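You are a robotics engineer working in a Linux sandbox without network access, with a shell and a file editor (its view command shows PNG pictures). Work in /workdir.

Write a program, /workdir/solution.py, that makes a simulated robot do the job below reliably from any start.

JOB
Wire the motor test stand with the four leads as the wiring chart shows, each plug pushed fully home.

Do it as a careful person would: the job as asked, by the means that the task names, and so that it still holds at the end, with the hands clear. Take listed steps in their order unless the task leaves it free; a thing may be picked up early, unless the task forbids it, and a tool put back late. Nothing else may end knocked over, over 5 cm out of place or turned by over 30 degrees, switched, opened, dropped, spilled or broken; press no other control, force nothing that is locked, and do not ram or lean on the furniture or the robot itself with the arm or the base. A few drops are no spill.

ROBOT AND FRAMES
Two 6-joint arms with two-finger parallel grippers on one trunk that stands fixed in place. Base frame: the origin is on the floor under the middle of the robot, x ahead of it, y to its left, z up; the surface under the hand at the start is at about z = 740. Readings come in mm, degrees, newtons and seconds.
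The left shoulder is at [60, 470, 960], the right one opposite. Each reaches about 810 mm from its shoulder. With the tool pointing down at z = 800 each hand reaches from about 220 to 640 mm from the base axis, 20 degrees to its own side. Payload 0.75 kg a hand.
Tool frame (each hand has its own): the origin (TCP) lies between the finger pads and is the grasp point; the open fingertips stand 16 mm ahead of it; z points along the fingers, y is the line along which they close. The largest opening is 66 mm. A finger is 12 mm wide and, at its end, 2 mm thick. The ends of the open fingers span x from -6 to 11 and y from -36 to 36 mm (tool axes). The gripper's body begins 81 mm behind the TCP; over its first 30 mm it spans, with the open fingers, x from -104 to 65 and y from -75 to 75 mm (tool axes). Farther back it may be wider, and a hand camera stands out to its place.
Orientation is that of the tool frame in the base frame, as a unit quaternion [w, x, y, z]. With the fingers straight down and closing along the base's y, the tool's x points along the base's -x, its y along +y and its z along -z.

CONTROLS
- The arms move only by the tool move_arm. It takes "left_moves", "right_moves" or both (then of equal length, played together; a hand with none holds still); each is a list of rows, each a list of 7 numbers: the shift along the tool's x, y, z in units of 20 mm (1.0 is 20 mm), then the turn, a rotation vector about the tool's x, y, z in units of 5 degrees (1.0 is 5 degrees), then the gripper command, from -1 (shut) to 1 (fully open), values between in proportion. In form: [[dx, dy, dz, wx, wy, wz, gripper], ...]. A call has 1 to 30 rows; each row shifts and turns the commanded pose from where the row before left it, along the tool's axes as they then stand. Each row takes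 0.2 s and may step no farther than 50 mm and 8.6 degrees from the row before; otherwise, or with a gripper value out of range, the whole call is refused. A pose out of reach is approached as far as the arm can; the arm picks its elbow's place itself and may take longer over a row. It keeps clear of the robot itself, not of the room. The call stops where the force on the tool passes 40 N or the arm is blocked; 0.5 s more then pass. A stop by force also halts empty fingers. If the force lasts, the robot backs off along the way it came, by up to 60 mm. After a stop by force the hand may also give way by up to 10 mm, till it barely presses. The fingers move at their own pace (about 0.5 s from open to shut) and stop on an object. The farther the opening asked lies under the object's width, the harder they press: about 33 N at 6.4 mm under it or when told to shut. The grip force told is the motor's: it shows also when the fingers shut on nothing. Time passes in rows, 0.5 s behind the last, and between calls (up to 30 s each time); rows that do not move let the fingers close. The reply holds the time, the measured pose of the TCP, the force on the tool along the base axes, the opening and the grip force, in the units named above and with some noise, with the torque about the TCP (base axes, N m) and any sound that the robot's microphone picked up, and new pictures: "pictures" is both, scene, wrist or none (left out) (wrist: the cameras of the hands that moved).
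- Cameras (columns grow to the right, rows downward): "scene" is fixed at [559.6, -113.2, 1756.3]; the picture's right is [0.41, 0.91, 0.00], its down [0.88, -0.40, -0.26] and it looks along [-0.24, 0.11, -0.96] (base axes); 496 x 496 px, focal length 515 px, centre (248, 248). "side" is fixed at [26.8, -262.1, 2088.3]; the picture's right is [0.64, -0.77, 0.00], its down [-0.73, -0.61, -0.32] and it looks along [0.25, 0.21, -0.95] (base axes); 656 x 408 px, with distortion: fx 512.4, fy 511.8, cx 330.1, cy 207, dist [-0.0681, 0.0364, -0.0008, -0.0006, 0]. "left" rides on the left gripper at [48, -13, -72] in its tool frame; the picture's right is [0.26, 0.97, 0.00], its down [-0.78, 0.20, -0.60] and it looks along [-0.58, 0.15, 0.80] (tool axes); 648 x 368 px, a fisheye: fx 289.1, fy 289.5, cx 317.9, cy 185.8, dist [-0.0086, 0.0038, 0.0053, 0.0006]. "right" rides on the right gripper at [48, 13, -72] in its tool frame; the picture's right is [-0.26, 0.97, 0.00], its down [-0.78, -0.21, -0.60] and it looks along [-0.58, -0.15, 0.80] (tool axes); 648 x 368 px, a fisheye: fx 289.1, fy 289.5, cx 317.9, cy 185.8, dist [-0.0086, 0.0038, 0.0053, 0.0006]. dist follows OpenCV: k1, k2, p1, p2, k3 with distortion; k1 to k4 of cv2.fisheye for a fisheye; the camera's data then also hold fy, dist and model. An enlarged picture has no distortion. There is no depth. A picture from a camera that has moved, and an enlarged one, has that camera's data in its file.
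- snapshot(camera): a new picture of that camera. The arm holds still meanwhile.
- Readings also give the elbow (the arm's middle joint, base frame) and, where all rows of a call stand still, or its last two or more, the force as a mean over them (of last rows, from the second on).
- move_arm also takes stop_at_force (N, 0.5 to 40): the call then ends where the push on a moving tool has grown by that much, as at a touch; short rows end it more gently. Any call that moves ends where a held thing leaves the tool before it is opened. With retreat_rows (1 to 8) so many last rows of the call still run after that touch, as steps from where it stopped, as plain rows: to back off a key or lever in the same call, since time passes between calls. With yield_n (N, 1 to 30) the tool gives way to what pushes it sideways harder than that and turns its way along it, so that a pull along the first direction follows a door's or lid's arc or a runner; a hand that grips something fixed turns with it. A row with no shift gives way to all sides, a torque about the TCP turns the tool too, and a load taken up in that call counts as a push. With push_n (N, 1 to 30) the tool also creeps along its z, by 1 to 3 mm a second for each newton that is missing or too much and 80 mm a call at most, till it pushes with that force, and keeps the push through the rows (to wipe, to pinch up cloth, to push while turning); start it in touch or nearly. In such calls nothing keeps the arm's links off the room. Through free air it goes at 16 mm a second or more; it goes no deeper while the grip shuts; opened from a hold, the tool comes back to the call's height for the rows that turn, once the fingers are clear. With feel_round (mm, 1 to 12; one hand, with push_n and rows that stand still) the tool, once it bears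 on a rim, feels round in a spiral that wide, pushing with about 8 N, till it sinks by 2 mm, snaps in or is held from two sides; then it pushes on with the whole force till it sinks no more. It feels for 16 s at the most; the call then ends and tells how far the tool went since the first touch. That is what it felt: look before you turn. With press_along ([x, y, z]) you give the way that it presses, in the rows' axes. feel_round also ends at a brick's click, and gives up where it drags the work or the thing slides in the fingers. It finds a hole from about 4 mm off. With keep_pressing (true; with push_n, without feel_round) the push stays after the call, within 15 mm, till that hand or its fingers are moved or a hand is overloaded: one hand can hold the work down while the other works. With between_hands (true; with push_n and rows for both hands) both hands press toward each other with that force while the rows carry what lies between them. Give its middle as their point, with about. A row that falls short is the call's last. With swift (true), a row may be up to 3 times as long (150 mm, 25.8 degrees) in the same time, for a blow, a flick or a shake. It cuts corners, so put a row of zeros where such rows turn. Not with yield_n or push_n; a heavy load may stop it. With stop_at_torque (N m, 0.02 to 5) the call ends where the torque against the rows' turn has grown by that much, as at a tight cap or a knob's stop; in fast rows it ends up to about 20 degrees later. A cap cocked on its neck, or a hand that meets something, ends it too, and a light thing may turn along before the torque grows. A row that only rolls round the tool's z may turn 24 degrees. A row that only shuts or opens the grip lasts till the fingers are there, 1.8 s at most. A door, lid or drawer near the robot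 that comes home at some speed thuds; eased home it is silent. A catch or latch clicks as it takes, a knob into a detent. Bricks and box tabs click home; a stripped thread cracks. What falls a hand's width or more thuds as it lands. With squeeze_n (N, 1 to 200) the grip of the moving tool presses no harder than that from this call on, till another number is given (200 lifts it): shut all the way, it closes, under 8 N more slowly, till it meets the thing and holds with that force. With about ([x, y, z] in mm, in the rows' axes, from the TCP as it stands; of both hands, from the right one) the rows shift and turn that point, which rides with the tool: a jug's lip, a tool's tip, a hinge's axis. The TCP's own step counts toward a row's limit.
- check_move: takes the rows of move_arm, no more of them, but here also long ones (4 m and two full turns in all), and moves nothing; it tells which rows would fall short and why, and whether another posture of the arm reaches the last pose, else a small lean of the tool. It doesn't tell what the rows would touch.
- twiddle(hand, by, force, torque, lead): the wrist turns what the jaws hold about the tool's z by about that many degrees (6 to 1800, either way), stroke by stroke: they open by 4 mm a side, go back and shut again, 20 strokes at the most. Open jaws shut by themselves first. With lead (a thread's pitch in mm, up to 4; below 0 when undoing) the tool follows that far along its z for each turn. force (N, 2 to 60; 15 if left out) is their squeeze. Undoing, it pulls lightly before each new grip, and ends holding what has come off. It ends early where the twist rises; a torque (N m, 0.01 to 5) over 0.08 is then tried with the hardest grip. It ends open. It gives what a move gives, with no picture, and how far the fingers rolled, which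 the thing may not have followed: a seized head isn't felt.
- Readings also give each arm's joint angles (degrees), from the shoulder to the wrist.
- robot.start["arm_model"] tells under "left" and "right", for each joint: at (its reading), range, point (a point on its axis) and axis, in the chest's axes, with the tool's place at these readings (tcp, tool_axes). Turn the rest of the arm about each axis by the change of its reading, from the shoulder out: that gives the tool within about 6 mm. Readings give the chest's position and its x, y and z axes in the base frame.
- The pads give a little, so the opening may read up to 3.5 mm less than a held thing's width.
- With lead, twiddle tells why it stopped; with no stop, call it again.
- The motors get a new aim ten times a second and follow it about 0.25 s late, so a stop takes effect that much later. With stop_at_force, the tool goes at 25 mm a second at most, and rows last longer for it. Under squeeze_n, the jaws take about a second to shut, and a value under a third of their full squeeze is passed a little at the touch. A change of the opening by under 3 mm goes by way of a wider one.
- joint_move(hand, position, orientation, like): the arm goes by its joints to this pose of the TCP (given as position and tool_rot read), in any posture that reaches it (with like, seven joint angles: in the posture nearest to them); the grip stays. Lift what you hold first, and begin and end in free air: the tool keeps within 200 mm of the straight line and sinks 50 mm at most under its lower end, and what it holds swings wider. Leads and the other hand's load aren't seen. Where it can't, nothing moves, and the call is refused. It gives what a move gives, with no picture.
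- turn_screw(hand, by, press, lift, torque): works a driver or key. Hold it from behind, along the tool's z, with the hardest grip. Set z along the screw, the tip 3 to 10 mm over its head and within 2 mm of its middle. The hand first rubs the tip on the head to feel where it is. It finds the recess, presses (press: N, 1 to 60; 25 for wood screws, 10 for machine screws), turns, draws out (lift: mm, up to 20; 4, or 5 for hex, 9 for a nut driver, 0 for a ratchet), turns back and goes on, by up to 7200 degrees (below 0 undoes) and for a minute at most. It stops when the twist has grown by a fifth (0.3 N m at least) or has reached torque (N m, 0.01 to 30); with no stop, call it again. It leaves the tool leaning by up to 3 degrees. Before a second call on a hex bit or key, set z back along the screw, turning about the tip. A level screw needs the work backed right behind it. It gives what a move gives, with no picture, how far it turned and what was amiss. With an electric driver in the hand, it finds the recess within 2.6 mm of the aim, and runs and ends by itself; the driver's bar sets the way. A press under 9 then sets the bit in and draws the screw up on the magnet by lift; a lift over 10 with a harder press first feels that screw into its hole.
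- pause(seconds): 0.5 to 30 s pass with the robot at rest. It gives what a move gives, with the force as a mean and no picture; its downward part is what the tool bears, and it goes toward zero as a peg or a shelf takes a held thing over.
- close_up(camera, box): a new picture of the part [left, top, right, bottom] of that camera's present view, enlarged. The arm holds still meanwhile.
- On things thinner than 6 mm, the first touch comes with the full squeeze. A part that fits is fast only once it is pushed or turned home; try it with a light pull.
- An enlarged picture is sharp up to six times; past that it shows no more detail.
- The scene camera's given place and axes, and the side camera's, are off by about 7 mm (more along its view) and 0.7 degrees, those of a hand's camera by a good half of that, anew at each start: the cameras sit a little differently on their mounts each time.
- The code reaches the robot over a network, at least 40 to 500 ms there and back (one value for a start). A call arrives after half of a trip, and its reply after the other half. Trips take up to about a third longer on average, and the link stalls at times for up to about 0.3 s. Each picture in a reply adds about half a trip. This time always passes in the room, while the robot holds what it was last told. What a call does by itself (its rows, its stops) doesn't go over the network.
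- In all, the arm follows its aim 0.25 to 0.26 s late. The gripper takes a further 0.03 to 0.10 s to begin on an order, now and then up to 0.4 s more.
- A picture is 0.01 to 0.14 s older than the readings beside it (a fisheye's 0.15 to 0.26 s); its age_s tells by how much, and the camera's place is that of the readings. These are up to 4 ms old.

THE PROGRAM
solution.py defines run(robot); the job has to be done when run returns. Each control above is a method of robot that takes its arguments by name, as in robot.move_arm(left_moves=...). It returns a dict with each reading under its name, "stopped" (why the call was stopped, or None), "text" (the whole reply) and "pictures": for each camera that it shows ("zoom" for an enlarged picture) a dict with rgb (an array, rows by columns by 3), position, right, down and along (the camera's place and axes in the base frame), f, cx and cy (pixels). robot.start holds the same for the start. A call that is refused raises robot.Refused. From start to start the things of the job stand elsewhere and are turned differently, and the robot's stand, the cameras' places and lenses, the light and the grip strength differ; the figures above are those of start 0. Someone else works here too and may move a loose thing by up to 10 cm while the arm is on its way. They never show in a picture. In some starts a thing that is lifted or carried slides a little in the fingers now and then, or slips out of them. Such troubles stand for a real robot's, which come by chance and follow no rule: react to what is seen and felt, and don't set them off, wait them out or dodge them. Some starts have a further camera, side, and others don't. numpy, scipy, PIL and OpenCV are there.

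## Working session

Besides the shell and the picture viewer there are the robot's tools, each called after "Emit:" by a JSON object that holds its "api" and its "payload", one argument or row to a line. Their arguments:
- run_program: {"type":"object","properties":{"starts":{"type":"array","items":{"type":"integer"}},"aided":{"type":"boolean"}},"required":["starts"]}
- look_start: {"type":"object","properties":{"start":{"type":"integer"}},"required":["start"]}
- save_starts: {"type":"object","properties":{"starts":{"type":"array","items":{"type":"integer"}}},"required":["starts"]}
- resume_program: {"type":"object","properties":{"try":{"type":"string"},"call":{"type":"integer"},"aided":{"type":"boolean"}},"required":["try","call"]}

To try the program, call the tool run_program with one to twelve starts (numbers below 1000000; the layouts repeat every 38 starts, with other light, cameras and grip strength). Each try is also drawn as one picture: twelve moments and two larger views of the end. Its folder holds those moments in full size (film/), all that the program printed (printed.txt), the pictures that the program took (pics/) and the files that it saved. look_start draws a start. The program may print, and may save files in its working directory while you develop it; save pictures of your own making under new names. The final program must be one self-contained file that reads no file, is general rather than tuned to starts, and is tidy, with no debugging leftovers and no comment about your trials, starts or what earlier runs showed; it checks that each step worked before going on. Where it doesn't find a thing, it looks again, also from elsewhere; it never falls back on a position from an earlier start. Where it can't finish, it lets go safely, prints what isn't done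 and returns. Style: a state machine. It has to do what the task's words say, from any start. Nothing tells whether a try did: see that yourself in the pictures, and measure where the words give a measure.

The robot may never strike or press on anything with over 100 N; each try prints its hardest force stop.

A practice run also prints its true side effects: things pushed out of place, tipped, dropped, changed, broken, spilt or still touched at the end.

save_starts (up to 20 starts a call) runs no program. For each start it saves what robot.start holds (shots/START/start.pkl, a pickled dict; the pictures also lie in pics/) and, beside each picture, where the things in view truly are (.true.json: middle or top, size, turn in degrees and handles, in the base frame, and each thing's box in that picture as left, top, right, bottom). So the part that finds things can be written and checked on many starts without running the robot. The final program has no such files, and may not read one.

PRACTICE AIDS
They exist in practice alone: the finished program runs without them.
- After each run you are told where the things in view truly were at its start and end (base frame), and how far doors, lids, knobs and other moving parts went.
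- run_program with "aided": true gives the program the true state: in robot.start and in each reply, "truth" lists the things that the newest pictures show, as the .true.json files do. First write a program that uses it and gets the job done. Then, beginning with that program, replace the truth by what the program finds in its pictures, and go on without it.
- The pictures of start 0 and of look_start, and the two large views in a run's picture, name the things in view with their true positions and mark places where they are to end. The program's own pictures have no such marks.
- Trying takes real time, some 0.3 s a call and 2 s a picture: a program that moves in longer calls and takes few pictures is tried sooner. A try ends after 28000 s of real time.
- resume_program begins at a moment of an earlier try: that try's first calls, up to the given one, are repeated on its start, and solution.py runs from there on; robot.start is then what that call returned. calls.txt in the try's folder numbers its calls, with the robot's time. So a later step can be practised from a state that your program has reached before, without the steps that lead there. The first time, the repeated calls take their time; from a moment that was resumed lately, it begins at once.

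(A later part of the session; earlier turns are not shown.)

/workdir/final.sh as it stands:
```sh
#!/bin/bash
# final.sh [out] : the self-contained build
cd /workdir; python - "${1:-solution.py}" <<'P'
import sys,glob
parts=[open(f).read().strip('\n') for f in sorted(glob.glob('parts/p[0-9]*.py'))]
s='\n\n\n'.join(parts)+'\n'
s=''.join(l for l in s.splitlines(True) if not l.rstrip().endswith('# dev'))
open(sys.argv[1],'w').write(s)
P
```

Emit:
{"api": "run_program", "payload": {
  "starts": [262,265,267,271,272,273,274,275]
}}

```text
start 262: the program ran to its end; ended at 995 s after 723 calls; force stops 0; side effects: none; picture: runs/055_start262/film.png
truly, at the start (base frame, mm): orange lead middle [433.0, -236.0, 745.0]; orange plug middle [429.0, -33.0, 750.0], turned 1.0 degrees; orange plug middle [433.0, -439.0, 750.0], turned -179.0 degrees; grey lead middle [313.0, 84.0, 744.0]; grey plug middle [318.0, 266.0, 748.0], turned 5.0 degrees; grey plug middle [286.0, -96.0, 748.0], turned 171.0 degrees; yellow lead middle [312.0, -133.0, 744.0]; yellow plug middle [269.0, 116.0, 748.0], turned 10.0 degrees; yellow plug middle [361.0, -381.0, 748.0], turned -163.0 degrees; green lead middle [352.0, -149.0, 743.0]; green plug middle [365.0, 163.0, 747.0], turned -3.0 degrees; green plug middle [337.0, -461.0, 747.0], turned 180.0 degrees; wiring chart middle [719.0, 2.0, 873.0], turned -89.0 degrees
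truly, at the end (base frame, mm): orange lead middle [362.0, -125.0, 762.0]; orange plug middle [469.0, -45.0, 776.0], turned -90.0 degrees; orange plug middle [469.0, -205.0, 776.0], turned -90.0 degrees; grey lead middle [370.0, 204.0, 763.0]; grey plug middle [468.0, 270.0, 776.0], turned -90.0 degrees; grey plug middle [468.0, 135.0, 776.0], turned -90.0 degrees; yellow lead middle [354.0, -112.0, 757.0]; yellow plug middle [469.0, 15.0, 776.0], turned -90.0 degrees; yellow plug middle [469.0, -264.0, 776.0], turned -92.0 degrees; green lead middle [338.0, -128.0, 755.0]; green plug middle [468.0, 75.0, 776.0], turned -90.0 degrees; green plug middle [468.0, -325.0, 776.0], turned -90.0 degrees
All eight plugs are home.

start 265: the program ran to its end; ended at 776 s after 706 calls; force stops 0; side effects: none; picture: runs/055_start265/film.png
truly, at the start (base frame, mm): orange lead middle [456.0, -39.0, 745.0]; orange plug middle [493.0, 161.0, 750.0], turned -13.0 degrees; orange plug middle [428.0, -240.0, 750.0], turned 174.0 degrees; grey lead middle [432.0, 61.0, 744.0]; grey plug middle [465.0, 240.0, 748.0], turned -11.0 degrees; grey plug middle [384.0, -115.0, 748.0], turned 160.0 degrees; yellow lead middle [402.0, -167.0, 743.0]; yellow plug middle [415.0, 85.0, 748.0], turned -4.0 degrees; yellow plug middle [382.0, -419.0, 748.0], turned 176.0 degrees; green lead middle [243.0, -21.0, 743.0]; green plug middle [245.0, 292.0, 747.0], turned -1.0 degrees; green plug middle [237.0, -333.0, 747.0], turned 179.0 degrees
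truly, at the end (base frame, mm): orange lead middle [412.0, -75.0, 762.0]; orange plug middle [519.0, 5.0, 776.0], turned -91.0 degrees; orange plug middle [519.0, -155.0, 776.0], turned -90.0 degrees; grey lead middle [420.0, 254.0, 763.0]; grey plug middle [518.0, 320.0, 776.0], turned -90.0 degrees; grey plug middle [518.0, 185.0, 776.0], turned -90.0 degrees; yellow lead middle [401.0, -74.0, 756.0]; yellow plug middle [519.0, 65.0, 776.0], turned -90.0 degrees; yellow plug middle [519.0, -215.0, 776.0], turned -90.0 degrees; green lead middle [387.0, -76.0, 754.0]; green plug middle [518.0, 125.0, 776.0], turned -90.0 degrees; green plug middle [519.0, -275.0, 776.0], turned -90.0 degrees
All eight plugs are home.

start 267: the program ran to its end; ended at 1029 s after 751 calls; force stops 0; side effects: none; picture: runs/055_start267/film.png
truly, at the start (base frame, mm): orange lead middle [406.0, -189.0, 745.0]; orange plug middle [404.0, 14.0, 750.0], turned 0.0 degrees; orange plug middle [404.0, -392.0, 750.0], turned 180.0 degrees; grey lead middle [406.0, 85.0, 744.0]; grey plug middle [355.0, 260.0, 748.0], turned 15.0 degrees; grey plug middle [455.0, -91.0, 748.0], turned -164.0 degrees; yellow lead middle [265.0, -106.0, 743.0]; yellow plug middle [201.0, 139.0, 748.0], turned 14.0 degrees; yellow plug middle [327.0, -351.0, 748.0], turned -166.0 degrees; green lead middle [345.0, -160.0, 743.0]; green plug middle [427.0, 140.0, 747.0], turned -21.0 degrees; green plug middle [284.0, -466.0, 747.0], turned 170.0 degrees
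truly, at the end (base frame, mm): orange lead middle [362.0, -126.0, 763.0]; orange plug middle [469.0, -45.0, 776.0], turned -90.0 degrees; orange plug middle [469.0, -205.0, 776.0], turned -89.0 degrees; grey lead middle [374.0, 196.0, 758.0]; grey plug middle [468.0, 270.0, 776.0], turned -90.0 degrees; grey plug middle [468.0, 135.0, 776.0], turned -90.0 degrees; yellow lead middle [351.0, -124.0, 757.0]; yellow plug middle [469.0, 15.0, 776.0], turned -90.0 degrees; yellow plug middle [469.0, -265.0, 776.0], turned -90.0 degrees; green lead middle [337.0, -128.0, 754.0]; green plug middle [469.0, 75.0, 776.0], turned -90.0 degrees; green plug middle [468.0, -325.0, 776.0], turned -90.0 degrees
All eight plugs are home.

start 271: the program ran to its end; ended at 1174 s after 753 calls; force stops 0; side effects: none; picture: runs/055_start271/film.png
truly, at the start (base frame, mm): orange lead middle [365.0, 55.0, 746.0]; orange plug middle [395.0, 255.0, 750.0], turned -6.0 degrees; orange plug middle [313.0, -141.0, 751.0], turned 162.0 degrees; grey lead middle [425.0, 141.0, 744.0]; grey plug middle [408.0, 323.0, 748.0], turned 5.0 degrees; grey plug middle [439.0, -41.0, 748.0], turned -175.0 degrees; yellow lead middle [340.0, -81.0, 743.0]; yellow plug middle [291.0, 167.0, 748.0], turned 11.0 degrees; yellow plug middle [387.0, -329.0, 748.0], turned -169.0 degrees; green lead middle [242.0, 56.0, 743.0]; green plug middle [292.0, 365.0, 747.0], turned -9.0 degrees; green plug middle [189.0, -252.0, 747.0], turned 171.0 degrees; wiring chart middle [732.0, 71.0, 873.0], turned -89.0 degrees
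truly, at the end (base frame, mm): orange lead middle [362.0, -25.0, 763.0]; orange plug middle [469.0, 55.0, 776.0], turned -91.0 degrees; orange plug middle [469.0, -105.0, 776.0], turned -90.0 degrees; grey lead middle [370.0, 303.0, 762.0]; grey plug middle [468.0, 370.0, 776.0], turned -90.0 degrees; grey plug middle [469.0, 235.0, 776.0], turned -90.0 degrees; yellow lead middle [352.0, -23.0, 756.0]; yellow plug middle [469.0, 115.0, 776.0], turned -90.0 degrees; yellow plug middle [469.0, -165.0, 776.0], turned -90.0 degrees; green lead middle [337.0, -27.0, 754.0]; green plug middle [469.0, 175.0, 776.0], turned -90.0 degrees; green plug middle [468.0, -225.0, 776.0], turned -90.0 degrees
All eight plugs are home.

start 272: the program ran to its end; ended at 879 s after 680 calls; force stops 0; side effects: none; picture: runs/055_start272/film.png
truly, at the start (base frame, mm): orange lead middle [396.0, -78.0, 745.0]; orange plug middle [419.0, 123.0, 750.0], turned -7.0 degrees; orange plug middle [369.0, -280.0, 750.0], turned 173.0 degrees; grey lead middle [428.0, 231.0, 744.0]; grey plug middle [407.0, 412.0, 748.0], turned 6.0 degrees; grey plug middle [446.0, 49.0, 748.0], turned -174.0 degrees; yellow lead middle [286.0, 5.0, 743.0]; yellow plug middle [308.0, 257.0, 748.0], turned -5.0 degrees; yellow plug middle [261.0, -247.0, 748.0], turned 175.0 degrees; green lead middle [332.0, 98.0, 743.0]; green plug middle [329.0, 410.0, 747.0], turned 0.0 degrees; green plug middle [331.0, -215.0, 747.0], turned -180.0 degrees
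truly, at the end (base frame, mm): orange lead middle [362.0, -75.0, 762.0]; orange plug middle [469.0, 5.0, 776.0], turned -91.0 degrees; orange plug middle [469.0, -155.0, 776.0], turned -89.0 degrees; grey lead middle [371.0, 251.0, 760.0]; grey plug middle [468.0, 320.0, 776.0], turned -90.0 degrees; grey plug middle [468.0, 185.0, 776.0], turned -90.0 degrees; yellow lead middle [351.0, -76.0, 756.0]; yellow plug middle [469.0, 65.0, 776.0], turned -90.0 degrees; yellow plug middle [469.0, -215.0, 776.0], turned -90.0 degrees; green lead middle [339.0, -80.0, 754.0]; green plug middle [468.0, 125.0, 776.0], turned -90.0 degrees; green plug middle [468.0, -275.0, 776.0], turned -90.0 degrees
All eight plugs are home.

start 273: the program ran to its end; ended at 868 s after 730 calls; force stops 0; side effects: none; picture: runs/055_start273/film.png
truly, at the start (base frame, mm): orange lead middle [416.0, -147.0, 745.0]; orange plug middle [423.0, 56.0, 750.0], turned -3.0 degrees; orange plug middle [405.0, -350.0, 750.0], turned 178.0 degrees; grey lead middle [388.0, 97.0, 744.0]; grey plug middle [397.0, 279.0, 748.0], turned -3.0 degrees; grey plug middle [376.0, -85.0, 748.0], turned 177.0 degrees; yellow lead middle [441.0, -124.0, 743.0]; yellow plug middle [437.0, 129.0, 748.0], turned 0.0 degrees; yellow plug middle [441.0, -377.0, 748.0], turned -180.0 degrees; green lead middle [257.0, -71.0, 743.0]; green plug middle [248.0, 241.0, 747.0], turned 1.0 degrees; green plug middle [262.0, -383.0, 747.0], turned -179.0 degrees
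truly, at the end (base frame, mm): orange lead middle [412.0, -75.0, 762.0]; orange plug middle [519.0, 5.0, 776.0], turned -91.0 degrees; orange plug middle [519.0, -155.0, 776.0], turned -89.0 degrees; grey lead middle [420.0, 254.0, 763.0]; grey plug middle [518.0, 320.0, 776.0], turned -90.0 degrees; grey plug middle [518.0, 185.0, 776.0], turned -90.0 degrees; yellow lead middle [401.0, -75.0, 756.0]; yellow plug middle [519.0, 65.0, 776.0], turned -90.0 degrees; yellow plug middle [519.0, -215.0, 776.0], turned -90.0 degrees; green lead middle [387.0, -77.0, 754.0]; green plug middle [518.0, 125.0, 776.0], turned -90.0 degrees; green plug middle [518.0, -275.0, 776.0], turned -90.0 degrees
All eight plugs are home.

start 274: the program ran to its end; ended at 816 s after 661 calls; force stops 0; side effects: none; picture: runs/055_start274/film.png
truly, at the start (base frame, mm): orange lead middle [372.0, -58.0, 745.0]; orange plug middle [392.0, 144.0, 750.0], turned -6.0 degrees; orange plug middle [348.0, -260.0, 750.0], turned 174.0 degrees; grey lead middle [295.0, 114.0, 744.0]; grey plug middle [274.0, 296.0, 748.0], turned 6.0 degrees; grey plug middle [315.0, -67.0, 748.0], turned -174.0 degrees; yellow lead middle [279.0, -63.0, 743.0]; yellow plug middle [267.0, 190.0, 748.0], turned 5.0 degrees; yellow plug middle [276.0, -316.0, 748.0], turned 179.0 degrees; green lead middle [227.0, 83.0, 743.0]; green plug middle [247.0, 395.0, 747.0], turned -4.0 degrees; green plug middle [204.0, -228.0, 747.0], turned 176.0 degrees
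truly, at the end (base frame, mm): orange lead middle [362.0, -25.0, 762.0]; orange plug middle [469.0, 55.0, 776.0], turned -90.0 degrees; orange plug middle [469.0, -105.0, 776.0], turned -89.0 degrees; grey lead middle [370.0, 304.0, 763.0]; grey plug middle [468.0, 370.0, 776.0], turned -90.0 degrees; grey plug middle [468.0, 235.0, 776.0], turned -90.0 degrees; yellow lead middle [351.0, -24.0, 756.0]; yellow plug middle [469.0, 115.0, 776.0], turned -90.0 degrees; yellow plug middle [469.0, -165.0, 776.0], turned -90.0 degrees; green lead middle [337.0, -27.0, 755.0]; green plug middle [468.0, 175.0, 776.0], turned -90.0 degrees; green plug middle [469.0, -225.0, 776.0], turned -90.0 degrees
All eight plugs are home.

start 275: the program ran to its end; ended at 1001 s after 708 calls; force stops 0; side effects: none; picture: runs/055_start275/film.png
truly, at the start (base frame, mm): orange lead middle [433.0, -62.0, 745.0]; orange plug middle [455.0, 139.0, 750.0], turned -8.0 degrees; orange plug middle [428.0, -265.0, 750.0], turned -177.0 degrees; grey lead middle [362.0, 140.0, 744.0]; grey plug middle [340.0, 321.0, 748.0], turned 10.0 degrees; grey plug middle [368.0, -43.0, 748.0], turned -179.0 degrees; yellow lead middle [330.0, -38.0, 743.0]; yellow plug middle [310.0, 213.0, 748.0], turned 11.0 degrees; yellow plug middle [316.0, -290.0, 748.0], turned 176.0 degrees; green lead middle [398.0, -81.0, 743.0]; green plug middle [410.0, 231.0, 747.0], turned -2.0 degrees; green plug middle [383.0, -393.0, 747.0], turned 177.0 degrees
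truly, at the end (base frame, mm): orange lead middle [412.0, -25.0, 763.0]; orange plug middle [519.0, 55.0, 776.0], turned -90.0 degrees; orange plug middle [519.0, -105.0, 776.0], turned -90.0 degrees; grey lead middle [420.0, 304.0, 763.0]; grey plug middle [518.0, 370.0, 776.0], turned -90.0 degrees; grey plug middle [518.0, 235.0, 776.0], turned -90.0 degrees; yellow lead middle [401.0, -24.0, 757.0]; yellow plug middle [519.0, 115.0, 776.0], turned -90.0 degrees; yellow plug middle [519.0, -165.0, 776.0], turned -90.0 degrees; green lead middle [387.0, -28.0, 754.0]; green plug middle [518.0, 175.0, 776.0], turned -90.0 degrees; green plug middle [519.0, -225.0, 776.0], turned -90.0 degrees
All eight plugs are home.
```

```bash
cd /workdir; for r in runs/055_*; do echo == $r $(grep -c "STATE withdraw" $r/log.txt) wd $(grep -c "STATE let_go" $r/log.txt) lg $(grep -c "LAY" $r/log.txt) lay $(grep -c UNTHREAD $r/log.txt) unth $(grep -c "STATE rake" $r/log.txt) rake; grep -E "PLAN.*close" $r/log.txt | awk '{for(i=1;i<=NF;i++) if($i=="hind" && $(i+1)>2.5) print}' | cut -c1-150; grep -oE "inspect [a-z]+ -?[0-9.]+" $r/log.txt | awk '{print $3}' | sort -n | sed -n '1p;$p' | tr '\n' ' '; echo; done; r=runs/055_start262; grep -E "inspect yellow" $r/log.txt | cut -c1-140; grep -h -B6 "STATE withdraw" runs/055_*/log.txt | grep -E "REL|withdraw" | cut -c1-120
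```

```text
== runs/055_start262 1 wd 0 lg 0 lay 2 unth 0 rake
-0.05 0.24 
== runs/055_start265 0 wd 0 lg 0 lay 2 unth 0 rake
-0.14 0.12 
== runs/055_start267 1 wd 0 lg 0 lay 2 unth 0 rake
  PLAN grey [438.  -2. 743.] -> servo t0f0 left direct st -13 op 29 dep -1.7 roll 7 tilt 20 yaw 0 hind 4.9 cost 8.6 post 0.6 close
-0.14 0.04 
== runs/055_start271 1 wd 0 lg 0 lay 2 unth 1 rake
-0.09 0.11 
== runs/055_start272 0 wd 0 lg 0 lay 2 unth 0 rake
-0.05 0.25 
== runs/055_start273 0 wd 0 lg 1 lay 1 unth 0 rake
-0.11 0.22 
== runs/055_start274 0 wd 0 lg 0 lay 1 unth 1 rake
-0.11 0.22 
== runs/055_start275 0 wd 0 lg 0 lay 3 unth 0 rake
-0.15 0.05 
  [97] inspect yellow 0.02 0.91: share 0.82 n 224 [ 477.9 -267.2  775.4] hd -0.7 [-1.   0.2]
  [97] inspect yellow 0.02 0.91: share 0.96 n 575 [ 477.6 -267.1  775.2] hd -0.5 [0.1 0.4]
  [112] inspect yellow 0.03 0.99: share 0.90 n 228 [479.4  14.2 776. ] hd -0.5 [0.1 0.2]
  [112] inspect yellow 0.03 0.99: share 0.91 n 549 [479.4  44.2 775.5] hd -0.6 [-0.3  0.7]
  [208] inspect yellow -0.02 0.97: share 0.88 n 227 [479.4  13.9 776.4] hd -0.6 [0.3 0.5]
  [208] inspect yellow -0.02 0.97: share 0.87 n 547 [479.3  43.9 775.9] hd -0.5 [-0.3  0.8]
  [211] inspect yellow 0.24 0.91: share 0.87 n 222 [ 477.5 -266.8  775.6] hd -2.7 [-0.8  0.2]
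  [211] inspect yellow 0.24 0.91: share 0.93 n 576 [ 477.4 -267.   775.5] hd -0.6 [0.  0.5]
REL [-0.8   2.83 -1.08] [ 0.28 -0.23  0.14] held [-21.87   0.07  20.72] [-0.2   0.15  0.25]
REL [-0.82  2.69 -1.27] [ 0.25 -0.21  0.1 ] held [-21.86   0.07  20.7 ] [-0.21  0.15  0.23]
STATE withdraw
REL [-1.17 -2.74 -0.54] [-0.14  0.09 -0.08] held [-16.6    0.19  17.66] [-0.35  0.15  0.36]
REL [-0.51 -2.16 -0.66] [-0.05  0.09  0.01] held [-16.63   0.2   17.67] [-0.24  0.14  0.36]
STATE withdraw
REL [-1.2  -1.65  0.81] [-0.27  0.23 -0.04] held [-17.84   0.2   18.65] [ 0.12 -0.06  0.43]
REL [-0.3  -2.07 -0.07] [-0.27  0.3   0.02] held [-17.86   0.19  18.63] [ 0.11 -0.11  0.39]
STATE withdraw
```

View /workdir/runs/055_start262/film.png

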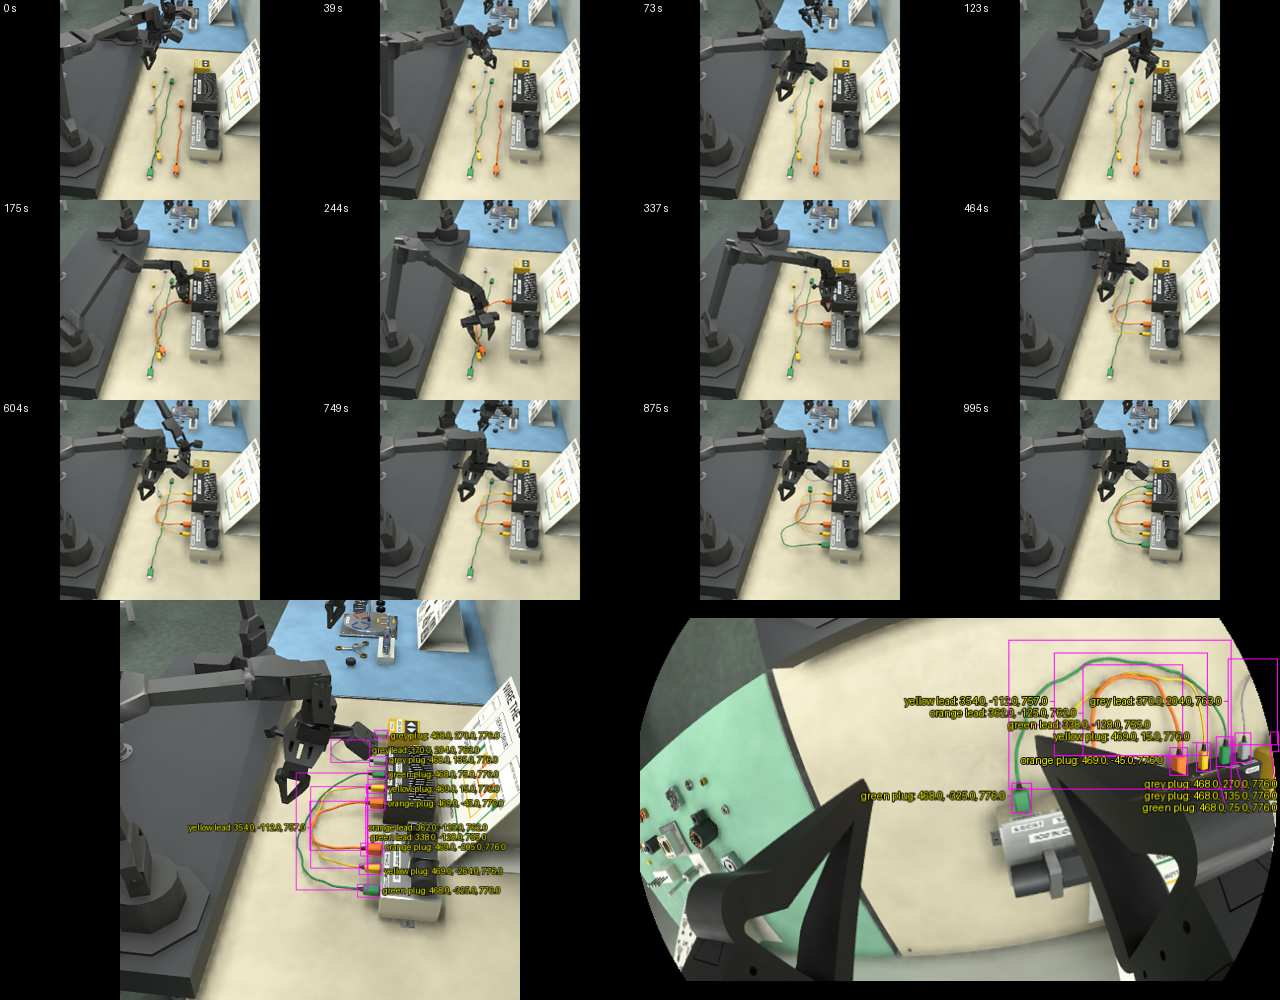

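```bash
cd /workdir; ./final.sh; cp solution.py final_v3.py; python -c "import solution"; python lint.py solution.py | grep -v "unused local"; awk 'length>120' solution.py; grep -n -E "log\(|show\(|note\(|keep\(|# dev|open\(|start [0-9]" solution.py; wc -l solution.py; sed -n 1,34p solution.py; sed -n '/^def other_leads/,/^def resting_place/p' solution.py; sed -n '/    def choose/,/    def approach/p' solution.py
```

```text
unused globals {'run'}
unused attrs {'__init__'}
self attrs never set {'BODY', 'STIFFNESS', 'SOCKET_HEIGHT', 'TOP', 'USED', 'BOOT'}
305:        red, blue = np.log(relative[..., 0] / relative[..., 1]), np.log(relative[..., 2] / relative[..., 1])
495:    return name == min(DEVICES, key=lambda each: norm(np.log(seen / DEVICES[each].paint)))
1781 solution.py
"""Wires the motor test stand: four leads, eight plugs, each pushed fully home.

The arms' readings are only roughly true, so all fine work is guided by the hand cameras: edge
models of the fingers, plugs and devices are fitted to enlarged pictures. Lengths are in mm and
angles in degrees; a pose is a 4 x 4 matrix.
"""
import contextlib
import itertools
from dataclasses import dataclass, field
from functools import cached_property, lru_cache, partial

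import cv2
import numpy as np
from scipy.optimize import least_squares
from scipy.spatial import ConvexHull, KDTree
from scipy.spatial.transform import Rotation

# ---------------------------------------------------------------------------- geometry

X, Y, Z = np.eye(3)
inv = np.linalg.inv
norm = np.linalg.norm


def pose(shift=(0, 0, 0), turn=(0, 0, 0)):
    """The pose with this origin and this rotation vector."""
    result = np.eye(4)
    result[:3, :3] = cv2.Rodrigues(np.radians(np.array(turn, float)))[0]
    result[:3, 3] = shift
    return result


def turn_of(frame):
    return Rotation.from_matrix(frame[:3, :3]).as_rotvec(degrees=True)
def other_leads(leads, colour):
    return KDTree(np.concatenate([points for each, points in leads.items() if each != colour]))


def bare_stretches(leads, colour, near):
    """The middles of a cable's straight, free stretches and their headings toward this point; the near ones first."""
    own, others = KDTree(leads[colour]), other_leads(leads, colour)
    for point in sorted(own.data[::5], key=lambda each: abs(norm(each - near) - 70)):
        stretch = own.data[own.query_ball_point(point, 20)]
        if len(stretch) > 12 and others.query(point)[0] > CABLE_OPENING:
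            spreads, axes = np.linalg.eigh(np.cov(stretch.T))
            x, y = axes[:, 1] * np.sign(axes[:, 1] @ (near - point))
            if spreads[0] < 12:
                yield stretch.mean(axis=0), np.degrees(np.arctan2(y, x))


def tug_for(stand, hands, socket, leads, near):
    """How to swing a lead about its other socket till it lies along the open table: a hand and two poses, or None."""
    anchor, x = place(stand.other_end(socket).frame, BOOT_END)[:2], OPEN_TABLE + 50
    for middle, outward in bare_stretches(leads, socket.colour, near):
        side = np.sign(middle[1] - anchor[1] + 60 * np.sign(socket.y - anchor[1]))
        y = anchor[1] + side * np.sqrt(max(0, norm(middle - anchor) ** 2 - (x - anchor[0]) ** 2))
        turn = np.clip(wrapped(90 * side - outward), -80, 80)
        for tilt, hand, yaw in itertools.product((0, 20, -20), hands, (outward, outward + 180)):
            start = tool_pose([*middle, TABLE + 4], yaw, tilt) @ pose(-FINGERTIP * Z)
            end = tool_pose([x, y, TABLE + 24], yaw + turn, tilt) @ pose(-FINGERTIP * Z)
            costs = (pose_cost(stand, hand, each, CABLE_OPENING, 12) for each in (start, moved(start, 125 * Z), end))
            if all(cost < 2 for cost in costs) and hand.chain.glides(start, end):
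                return hand, start, end
    return None


def pull_for(stand, socket, twin, leads):
    """How far along y to draw the plug for this socket, so that its twin comes out past the plugged leads; or 0.

    A plug that is carried over a lead which its cable passes under links the two. Leads that belong one
    within the other have the slack for that; leads that belong side by side would pull each other out.
    """
    other, course, farthest = stand.other_end(socket), KDTree(leads[socket.colour]), -np.inf
    way = np.sign(socket.y - other.y)
    for colour in PLUGS:
        beside = all(each.home and way * each.y < way * other.y for each in stand.pair(colour))
        if beside and (course.query(leads[colour])[0] < 12).sum() > 4:
            farthest = max(farthest, *(way * each.y for each in stand.pair(colour)))
    overlap = farthest + 30 - way * twin.middle[1]
    return way * (overlap + LEAD_SLACK) if overlap > 0 else 0.0


def free_places(stand, grip, now, leads):
    """Poses on the table for a plug that is now held in this pose: first the near ones that are clear of leads.

    If its twin is plugged in, the lead must stay slack, and not be bent back so that it springs away.
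    """
    socket, other = grip.socket, stand.other_end(grip.socket)
    anchor = place(other.frame, BOOT_END)
    longest = max(EASY_SPAN, *(norm(place(each, BOOT_END) - anchor) + 5 for each in (now, grip.plug.frame)))
    footprint = corners(np.arange(-50, 11, 6), np.arange(-24, 25, 6), [0])
    xs, ys, places = np.arange(290, stand.front - 90, 25), now[1, 3] + np.arange(-200, 201, 25), []
    for x, y, turn in itertools.product(xs, ys, range(-90, 91, 30)):
        frame = pose([x, y, TABLE + grip.plug.size[1] / 2], (heading(now) + turn) * Z)
        span = place(frame, BOOT_END) - anchor
        if abs(y) < 470 and not (other.home and norm(span) > longest):
            bent = other.home * (max(0, 0.4 - unit(span) @ frame[:3, 0]) + max(0, 1 - norm(span) / EASY_SPAN))
            crowding = (leads.query(place(frame, footprint)[:, :2], distance_upper_bound=5)[0] < 5).mean()
            used = sum(max(0, 1 - norm(frame[:2, 3] - each[:2]) / 50) for each in socket.places)
            way, turning = norm(frame[:2, 3] - now[:2, 3]), abs(turn) + abs(heading(frame))
            places.append((20 * crowding + 3 * used + 4 * bent + 0.012 * way + 0.01 * turning, frame))
    return [frame for _, frame in sorted(places, key=lambda each: each[0])]


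def resting_place(stand, hands, grip, held, leads):
    def choose(self):
        """Picks the plug to take next, and how."""
        if not self.stand.wanting():
            return self.check
        if self.outdated:
            return self.survey
        wanted = [(plug, self.socket_for(plug)) for plug in self.plugs]
        wanted = [(plug, socket) for plug, socket in wanted if socket in self.stand.wanting()]
        self.plans = {key: self.plans[key] if key in self.plans else best_grip(self.stand, self.hands, *key)
                      for key in wanted}
        grip = min(filter(None, self.plans.values()), key=self.postponement, default=None)
        if grip is None:
            return self.survey if self.surveys < MOST_SURVEYS / 2 else self.tug if self.checks else self.check
        if not (grip.direct or grip.plug.close or self.fresh):
            return self.survey
        self.grip, self.expected = grip, grip.plug.fit.frame
        self.plugs.remove(grip.plug)
        if not grip.plug.close:
            return self.approach
        self.use(grip.hand)
        grip.socket.tries += 1
        self.fresh, self.misses, self.surveys = False, 0, 0
        for each in self.plugs:
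            each.close = False
        return self.rake if grip.rakes else self.grasp

    def approach(self):
```

Emit:
{"api": "run_program", "payload": {
  "starts": [276,277,278,279,280,281,282,283]
}}

```text
start 276: the program ran to its end; ended at 793 s after 707 calls; force stops 0; side effects: none; picture: runs/056_start276/film.png
truly, at the start (base frame, mm): orange lead middle [411.0, -104.0, 745.0]; orange plug middle [388.0, 98.0, 750.0], turned 6.0 degrees; orange plug middle [431.0, -306.0, 750.0], turned -174.0 degrees; grey lead middle [326.0, 35.0, 744.0]; grey plug middle [320.0, 217.0, 748.0], turned 0.0 degrees; grey plug middle [345.0, -146.0, 748.0], turned -171.0 degrees; yellow lead middle [313.0, -108.0, 743.0]; yellow plug middle [289.0, 144.0, 748.0], turned 5.0 degrees; yellow plug middle [335.0, -360.0, 748.0], turned -175.0 degrees; green lead middle [256.0, 15.0, 743.0]; green plug middle [283.0, 326.0, 747.0], turned -5.0 degrees; green plug middle [226.0, -296.0, 747.0], turned 175.0 degrees; wiring chart middle [731.0, 26.0, 873.0], turned -91.0 degrees
truly, at the end (base frame, mm): orange lead middle [362.0, -75.0, 763.0]; orange plug middle [469.0, 5.0, 776.0], turned -91.0 degrees; orange plug middle [469.0, -155.0, 776.0], turned -89.0 degrees; grey lead middle [370.0, 254.0, 763.0]; grey plug middle [468.0, 320.0, 776.0], turned -90.0 degrees; grey plug middle [468.0, 185.0, 776.0], turned -90.0 degrees; yellow lead middle [352.0, -73.0, 756.0]; yellow plug middle [469.0, 65.0, 776.0], turned -90.0 degrees; yellow plug middle [469.0, -215.0, 776.0], turned -90.0 degrees; green lead middle [337.0, -77.0, 755.0]; green plug middle [468.0, 125.0, 776.0], turned -90.0 degrees; green plug middle [469.0, -275.0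, 776.0], turned -90.0 degrees
All eight plugs are home.

start 277: the program ran to its end; ended at 1177 s after 944 calls; force stops 0; side effects: none; picture: runs/056_start277/film.png
truly, at the start (base frame, mm): orange lead middle [370.0, -156.0, 746.0]; orange plug middle [357.0, 46.0, 751.0], turned 5.0 degrees; orange plug middle [369.0, -359.0, 750.0], turned 178.0 degrees; grey lead middle [386.0, 86.0, 744.0]; grey plug middle [345.0, 262.0, 748.0], turned 5.0 degrees; grey plug middle [427.0, -89.0, 748.0], turned -176.0 degrees; yellow lead middle [377.0, 15.0, 745.0]; yellow plug middle [426.0, 263.0, 748.0], turned -12.0 degrees; yellow plug middle [327.0, -233.0, 748.0], turned 169.0 degrees; green lead middle [204.0, 35.0, 743.0]; green plug middle [204.0, 348.0, 747.0], turned 0.0 degrees; green plug middle [200.0, -277.0, 747.0], turned 180.0 degrees
truly, at the end (base frame, mm): orange lead middle [362.0, -76.0, 763.0]; orange plug middle [469.0, 5.0, 776.0], turned -90.0 degrees; orange plug middle [469.0, -155.0, 776.0], turned -89.0 degrees; grey lead middle [386.0, 227.0, 759.0]; grey plug middle [468.0, 320.0, 776.0], turned -90.0 degrees; grey plug middle [468.0, 185.0, 776.0], turned -90.0 degrees; yellow lead middle [351.0, -75.0, 756.0]; yellow plug middle [469.0, 65.0, 776.0], turned -91.0 degrees; yellow plug middle [469.0, -215.0, 776.0], turned -90.0 degrees; green lead middle [337.0, -77.0, 755.0]; green plug middle [468.0, 125.0, 776.0], turned -90.0 degrees; green plug middle [468.0, -275.0, 776.0], turned -90.0 degrees
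All eight plugs are home.

start 278: the program ran to its end; ended at 798 s after 737 calls; force stops 0; side effects: none; picture: runs/056_start278/film.png
truly, at the start (base frame, mm): orange lead middle [408.0, -135.0, 745.0]; orange plug middle [435.0, 67.0, 750.0], turned -8.0 degrees; orange plug middle [378.0, -335.0, 750.0], turned 172.0 degrees; grey lead middle [411.0, 118.0, 747.0]; grey plug middle [393.0, 300.0, 748.0], turned 5.0 degrees; grey plug middle [444.0, -61.0, 750.0], turned -164.0 degrees; yellow lead middle [335.0, -182.0, 743.0]; yellow plug middle [383.0, 66.0, 748.0], turned -11.0 degrees; yellow plug middle [285.0, -430.0, 748.0], turned 169.0 degrees; green lead middle [232.0, -106.0, 743.0]; green plug middle [238.0, 207.0, 747.0], turned -2.0 degrees; green plug middle [222.0, -418.0, 747.0], turned 178.0 degrees
truly, at the end (base frame, mm): orange lead middle [362.0, -75.0, 764.0]; orange plug middle [469.0, 5.0, 776.0], turned -90.0 degrees; orange plug middle [469.0, -155.0, 776.0], turned -90.0 degrees; grey lead middle [371.0, 250.0, 760.0]; grey plug middle [468.0, 320.0, 776.0], turned -90.0 degrees; grey plug middle [468.0, 185.0, 776.0], turned -90.0 degrees; yellow lead middle [351.0, -74.0, 756.0]; yellow plug middle [469.0, 65.0, 776.0], turned -90.0 degrees; yellow plug middle [469.0, -215.0, 776.0], turned -90.0 degrees; green lead middle [337.0, -77.0, 754.0]; green plug middle [468.0, 125.0, 776.0], turned -90.0 degrees; green plug middle [468.0, -275.0, 776.0], turned -90.0 degrees
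All eight plugs are home.

start 279: the program ran to its end; ended at 803 s after 711 calls; force stops 0; side effects: none; picture: runs/056_start279/film.png
truly, at the start (base frame, mm): orange lead middle [389.0, -14.0, 747.0]; orange plug middle [371.0, 189.0, 750.0], turned 4.0 degrees; orange plug middle [402.0, -216.0, 750.0], turned -176.0 degrees; grey lead middle [381.0, 310.0, 744.0]; grey plug middle [441.0, 482.0, 748.0], turned -20.0 degrees; grey plug middle [319.0, 138.0, 748.0], turned 161.0 degrees; yellow lead middle [377.0, -61.0, 743.0]; yellow plug middle [411.0, 189.0, 748.0], turned 0.0 degrees; yellow plug middle [331.0, -310.0, 748.0], turned 171.0 degrees; green lead middle [213.0, 16.0, 743.0]; green plug middle [201.0, 328.0, 747.0], turned 2.0 degrees; green plug middle [222.0, -297.0, 747.0], turned -178.0 degrees; wiring chart middle [727.0, 109.0, 873.0], turned -88.0 degrees
truly, at the end (base frame, mm): orange lead middle [362.0, -25.0, 762.0]; orange plug middle [469.0, 55.0, 776.0], turned -90.0 degrees; orange plug middle [469.0, -105.0, 776.0], turned -89.0 degrees; grey lead middle [370.0, 305.0, 763.0]; grey plug middle [468.0, 370.0, 776.0], turned -90.0 degrees; grey plug middle [468.0, 235.0, 776.0], turned -90.0 degrees; yellow lead middle [351.0, -25.0, 756.0]; yellow plug middle [469.0, 115.0, 776.0], turned -90.0 degrees; yellow plug middle [469.0, -165.0, 776.0], turned -89.0 degrees; green lead middle [337.0, -26.0, 755.0]; green plug middle [468.0, 175.0, 776.0], turned -90.0 degrees; green plug middle [468.0, -225.0, 776.0], turned -90.0 degrees
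All eight plugs are home.

start 280: the program ran to its end; ended at 804 s after 741 calls; force stops 0; side effects: none; picture: runs/056_start280/film.png
truly, at the start (base frame, mm): orange lead middle [472.0, -151.0, 747.0]; orange plug middle [488.0, 50.0, 750.0], turned 0.0 degrees; orange plug middle [435.0, -351.0, 751.0], turned 169.0 degrees; grey lead middle [405.0, 52.0, 745.0]; grey plug middle [444.0, 230.0, 748.0], turned -13.0 degrees; grey plug middle [361.0, -125.0, 749.0], turned 166.0 degrees; yellow lead middle [461.0, -185.0, 743.0]; yellow plug middle [426.0, 65.0, 748.0], turned 7.0 degrees; yellow plug middle [494.0, -436.0, 748.0], turned -173.0 degrees; green lead middle [375.0, 11.0, 743.0]; green plug middle [359.0, 323.0, 747.0], turned 3.0 degrees; green plug middle [388.0, -301.0, 747.0], turned -177.0 degrees; wiring chart middle [767.0, 93.0, 873.0], turned -88.0 degrees
truly, at the end (base frame, mm): orange lead middle [412.0, -76.0, 764.0]; orange plug middle [519.0, 5.0, 777.0], turned -90.0 degrees; orange plug middle [519.0, -155.0, 776.0], turned -89.0 degrees; grey lead middle [420.0, 254.0, 763.0]; grey plug middle [518.0, 320.0, 776.0], turned -90.0 degrees; grey plug middle [518.0, 185.0, 776.0], turned -90.0 degrees; yellow lead middle [403.0, -79.0, 755.0]; yellow plug middle [519.0, 65.0, 776.0], turned -90.0 degrees; yellow plug middle [519.0, -215.0, 776.0], turned -90.0 degrees; green lead middle [387.0, -76.0, 755.0]; green plug middle [518.0, 125.0, 776.0], turned -90.0 degrees; green plug middle [519.0, -275.0, 776.0], turned -90.0 degrees
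All eight plugs are home.

start 281: the program ran to its end; ended at 824 s after 707 calls; force stops 0; side effects: none; picture: runs/056_start281/film.png
truly, at the start (base frame, mm): orange lead middle [445.0, -61.0, 745.0]; orange plug middle [450.0, 142.0, 750.0], turned -2.0 degrees; orange plug middle [437.0, -264.0, 750.0], turned 178.0 degrees; grey lead middle [363.0, 266.0, 744.0]; grey plug middle [360.0, 449.0, 748.0], turned 1.0 degrees; grey plug middle [364.0, 84.0, 748.0], turned -179.0 degrees; yellow lead middle [254.0, -122.0, 743.0]; yellow plug middle [197.0, 125.0, 748.0], turned 14.0 degrees; yellow plug middle [307.0, -369.0, 748.0], turned -167.0 degrees; green lead middle [211.0, 81.0, 743.0]; green plug middle [192.0, 393.0, 747.0], turned 3.0 degrees; green plug middle [226.0, -231.0, 747.0], turned -177.0 degrees
truly, at the end (base frame, mm): orange lead middle [362.0, -75.0, 762.0]; orange plug middle [469.0, 5.0, 776.0], turned -90.0 degrees; orange plug middle [469.0, -155.0, 776.0], turned -89.0 degrees; grey lead middle [370.0, 255.0, 762.0]; grey plug middle [469.0, 320.0, 776.0], turned -90.0 degrees; grey plug middle [468.0, 185.0, 776.0], turned -90.0 degrees; yellow lead middle [351.0, -74.0, 756.0]; yellow plug middle [469.0, 65.0, 776.0], turned -90.0 degrees; yellow plug middle [469.0, -215.0, 776.0], turned -90.0 degrees; green lead middle [337.0, -76.0, 755.0]; green plug middle [468.0, 125.0, 776.0], turned -90.0 degrees; green plug middle [468.0, -275.0, 776.0], turned -90.0 degrees
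All eight plugs are home.

start 282: the program ran to its end; ended at 867 s after 747 calls; force stops 0; side effects: none; picture: runs/056_start282/film.png
truly, at the start (base frame, mm): orange lead middle [424.0, -51.0, 745.0]; orange plug middle [428.0, 152.0, 750.0], turned -2.0 degrees; orange plug middle [416.0, -254.0, 750.0], turned 178.0 degrees; grey lead middle [422.0, 69.0, 747.0]; grey plug middle [441.0, 248.0, 748.0], turned -18.0 degrees; grey plug middle [442.0, -112.0, 749.0], turned -170.0 degrees; yellow lead middle [289.0, -165.0, 743.0]; yellow plug middle [258.0, 86.0, 748.0], turned 7.0 degrees; yellow plug middle [317.0, -417.0, 748.0], turned -173.0 degrees; green lead middle [290.0, 33.0, 743.0]; green plug middle [221.0, 337.0, 747.0], turned 13.0 degrees; green plug middle [359.0, -272.0, 747.0], turned -167.0 degrees; wiring chart middle [718.0, 59.0, 873.0], turned -87.0 degrees
truly, at the end (base frame, mm): orange lead middle [362.0, -75.0, 762.0]; orange plug middle [469.0, 5.0, 776.0], turned -91.0 degrees; orange plug middle [469.0, -155.0, 776.0], turned -90.0 degrees; grey lead middle [371.0, 252.0, 761.0]; grey plug middle [468.0, 320.0, 776.0], turned -90.0 degrees; grey plug middle [468.0, 185.0, 776.0], turned -90.0 degrees; yellow lead middle [352.0, -73.0, 756.0]; yellow plug middle [469.0, 65.0, 776.0], turned -90.0 degrees; yellow plug middle [469.0, -215.0, 776.0], turned -90.0 degrees; green lead middle [337.0, -77.0, 754.0]; green plug middle [468.0, 125.0, 776.0], turned -90.0 degrees; green plug middle [468.0, -275.0, 776.0], turned -90.0 degrees
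All eight plugs are home.

start 283: the program ran to its end; ended at 842 s after 678 calls; force stops 0; side effects: none; picture: runs/056_start283/film.png
truly, at the start (base frame, mm): orange lead middle [475.0, -70.0, 745.0]; orange plug middle [478.0, 133.0, 750.0], turned -1.0 degrees; orange plug middle [470.0, -273.0, 750.0], turned 179.0 degrees; grey lead middle [431.0, 235.0, 748.0]; grey plug middle [401.0, 415.0, 748.0], turned 5.0 degrees; grey plug middle [463.0, 56.0, 753.0], turned -169.0 degrees; yellow lead middle [394.0, 17.0, 743.0]; yellow plug middle [459.0, 262.0, 748.0], turned -15.0 degrees; yellow plug middle [325.0, -226.0, 748.0], turned 165.0 degrees; green lead middle [369.0, 130.0, 744.0]; green plug middle [337.0, 441.0, 747.0], turned 5.0 degrees; green plug middle [392.0, -181.0, 747.0], turned -179.0 degrees
truly, at the end (base frame, mm): orange lead middle [412.0, -25.0, 762.0]; orange plug middle [519.0, 55.0, 776.0], turned -90.0 degrees; orange plug middle [519.0, -105.0, 776.0], turned -89.0 degrees; grey lead middle [421.0, 300.0, 759.0]; grey plug middle [518.0, 370.0, 776.0], turned -90.0 degrees; grey plug middle [518.0, 235.0, 776.0], turned -90.0 degrees; yellow lead middle [401.0, -20.0, 757.0]; yellow plug middle [519.0, 115.0, 776.0], turned -90.0 degrees; yellow plug middle [519.0, -165.0, 776.0], turned -90.0 degrees; green lead middle [390.0, -38.0, 755.0]; green plug middle [518.0, 175.0, 776.0], turned -90.0 degrees; green plug middle [519.0, -225.0, 776.0], turned -90.0 degrees
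All eight plugs are home.
```

```bash
cd /workdir && md5sum solution.py final_v3.py && ls runs | tail -12
```

```text
050c715a156caf4668173243bbe48139  solution.py
050c715a156caf4668173243bbe48139  final_v3.py
055_start272
055_start273
055_start274
055_start275
056_start276
056_start277
056_start278
056_start279
056_start280
056_start281
056_start282
056_start283
```

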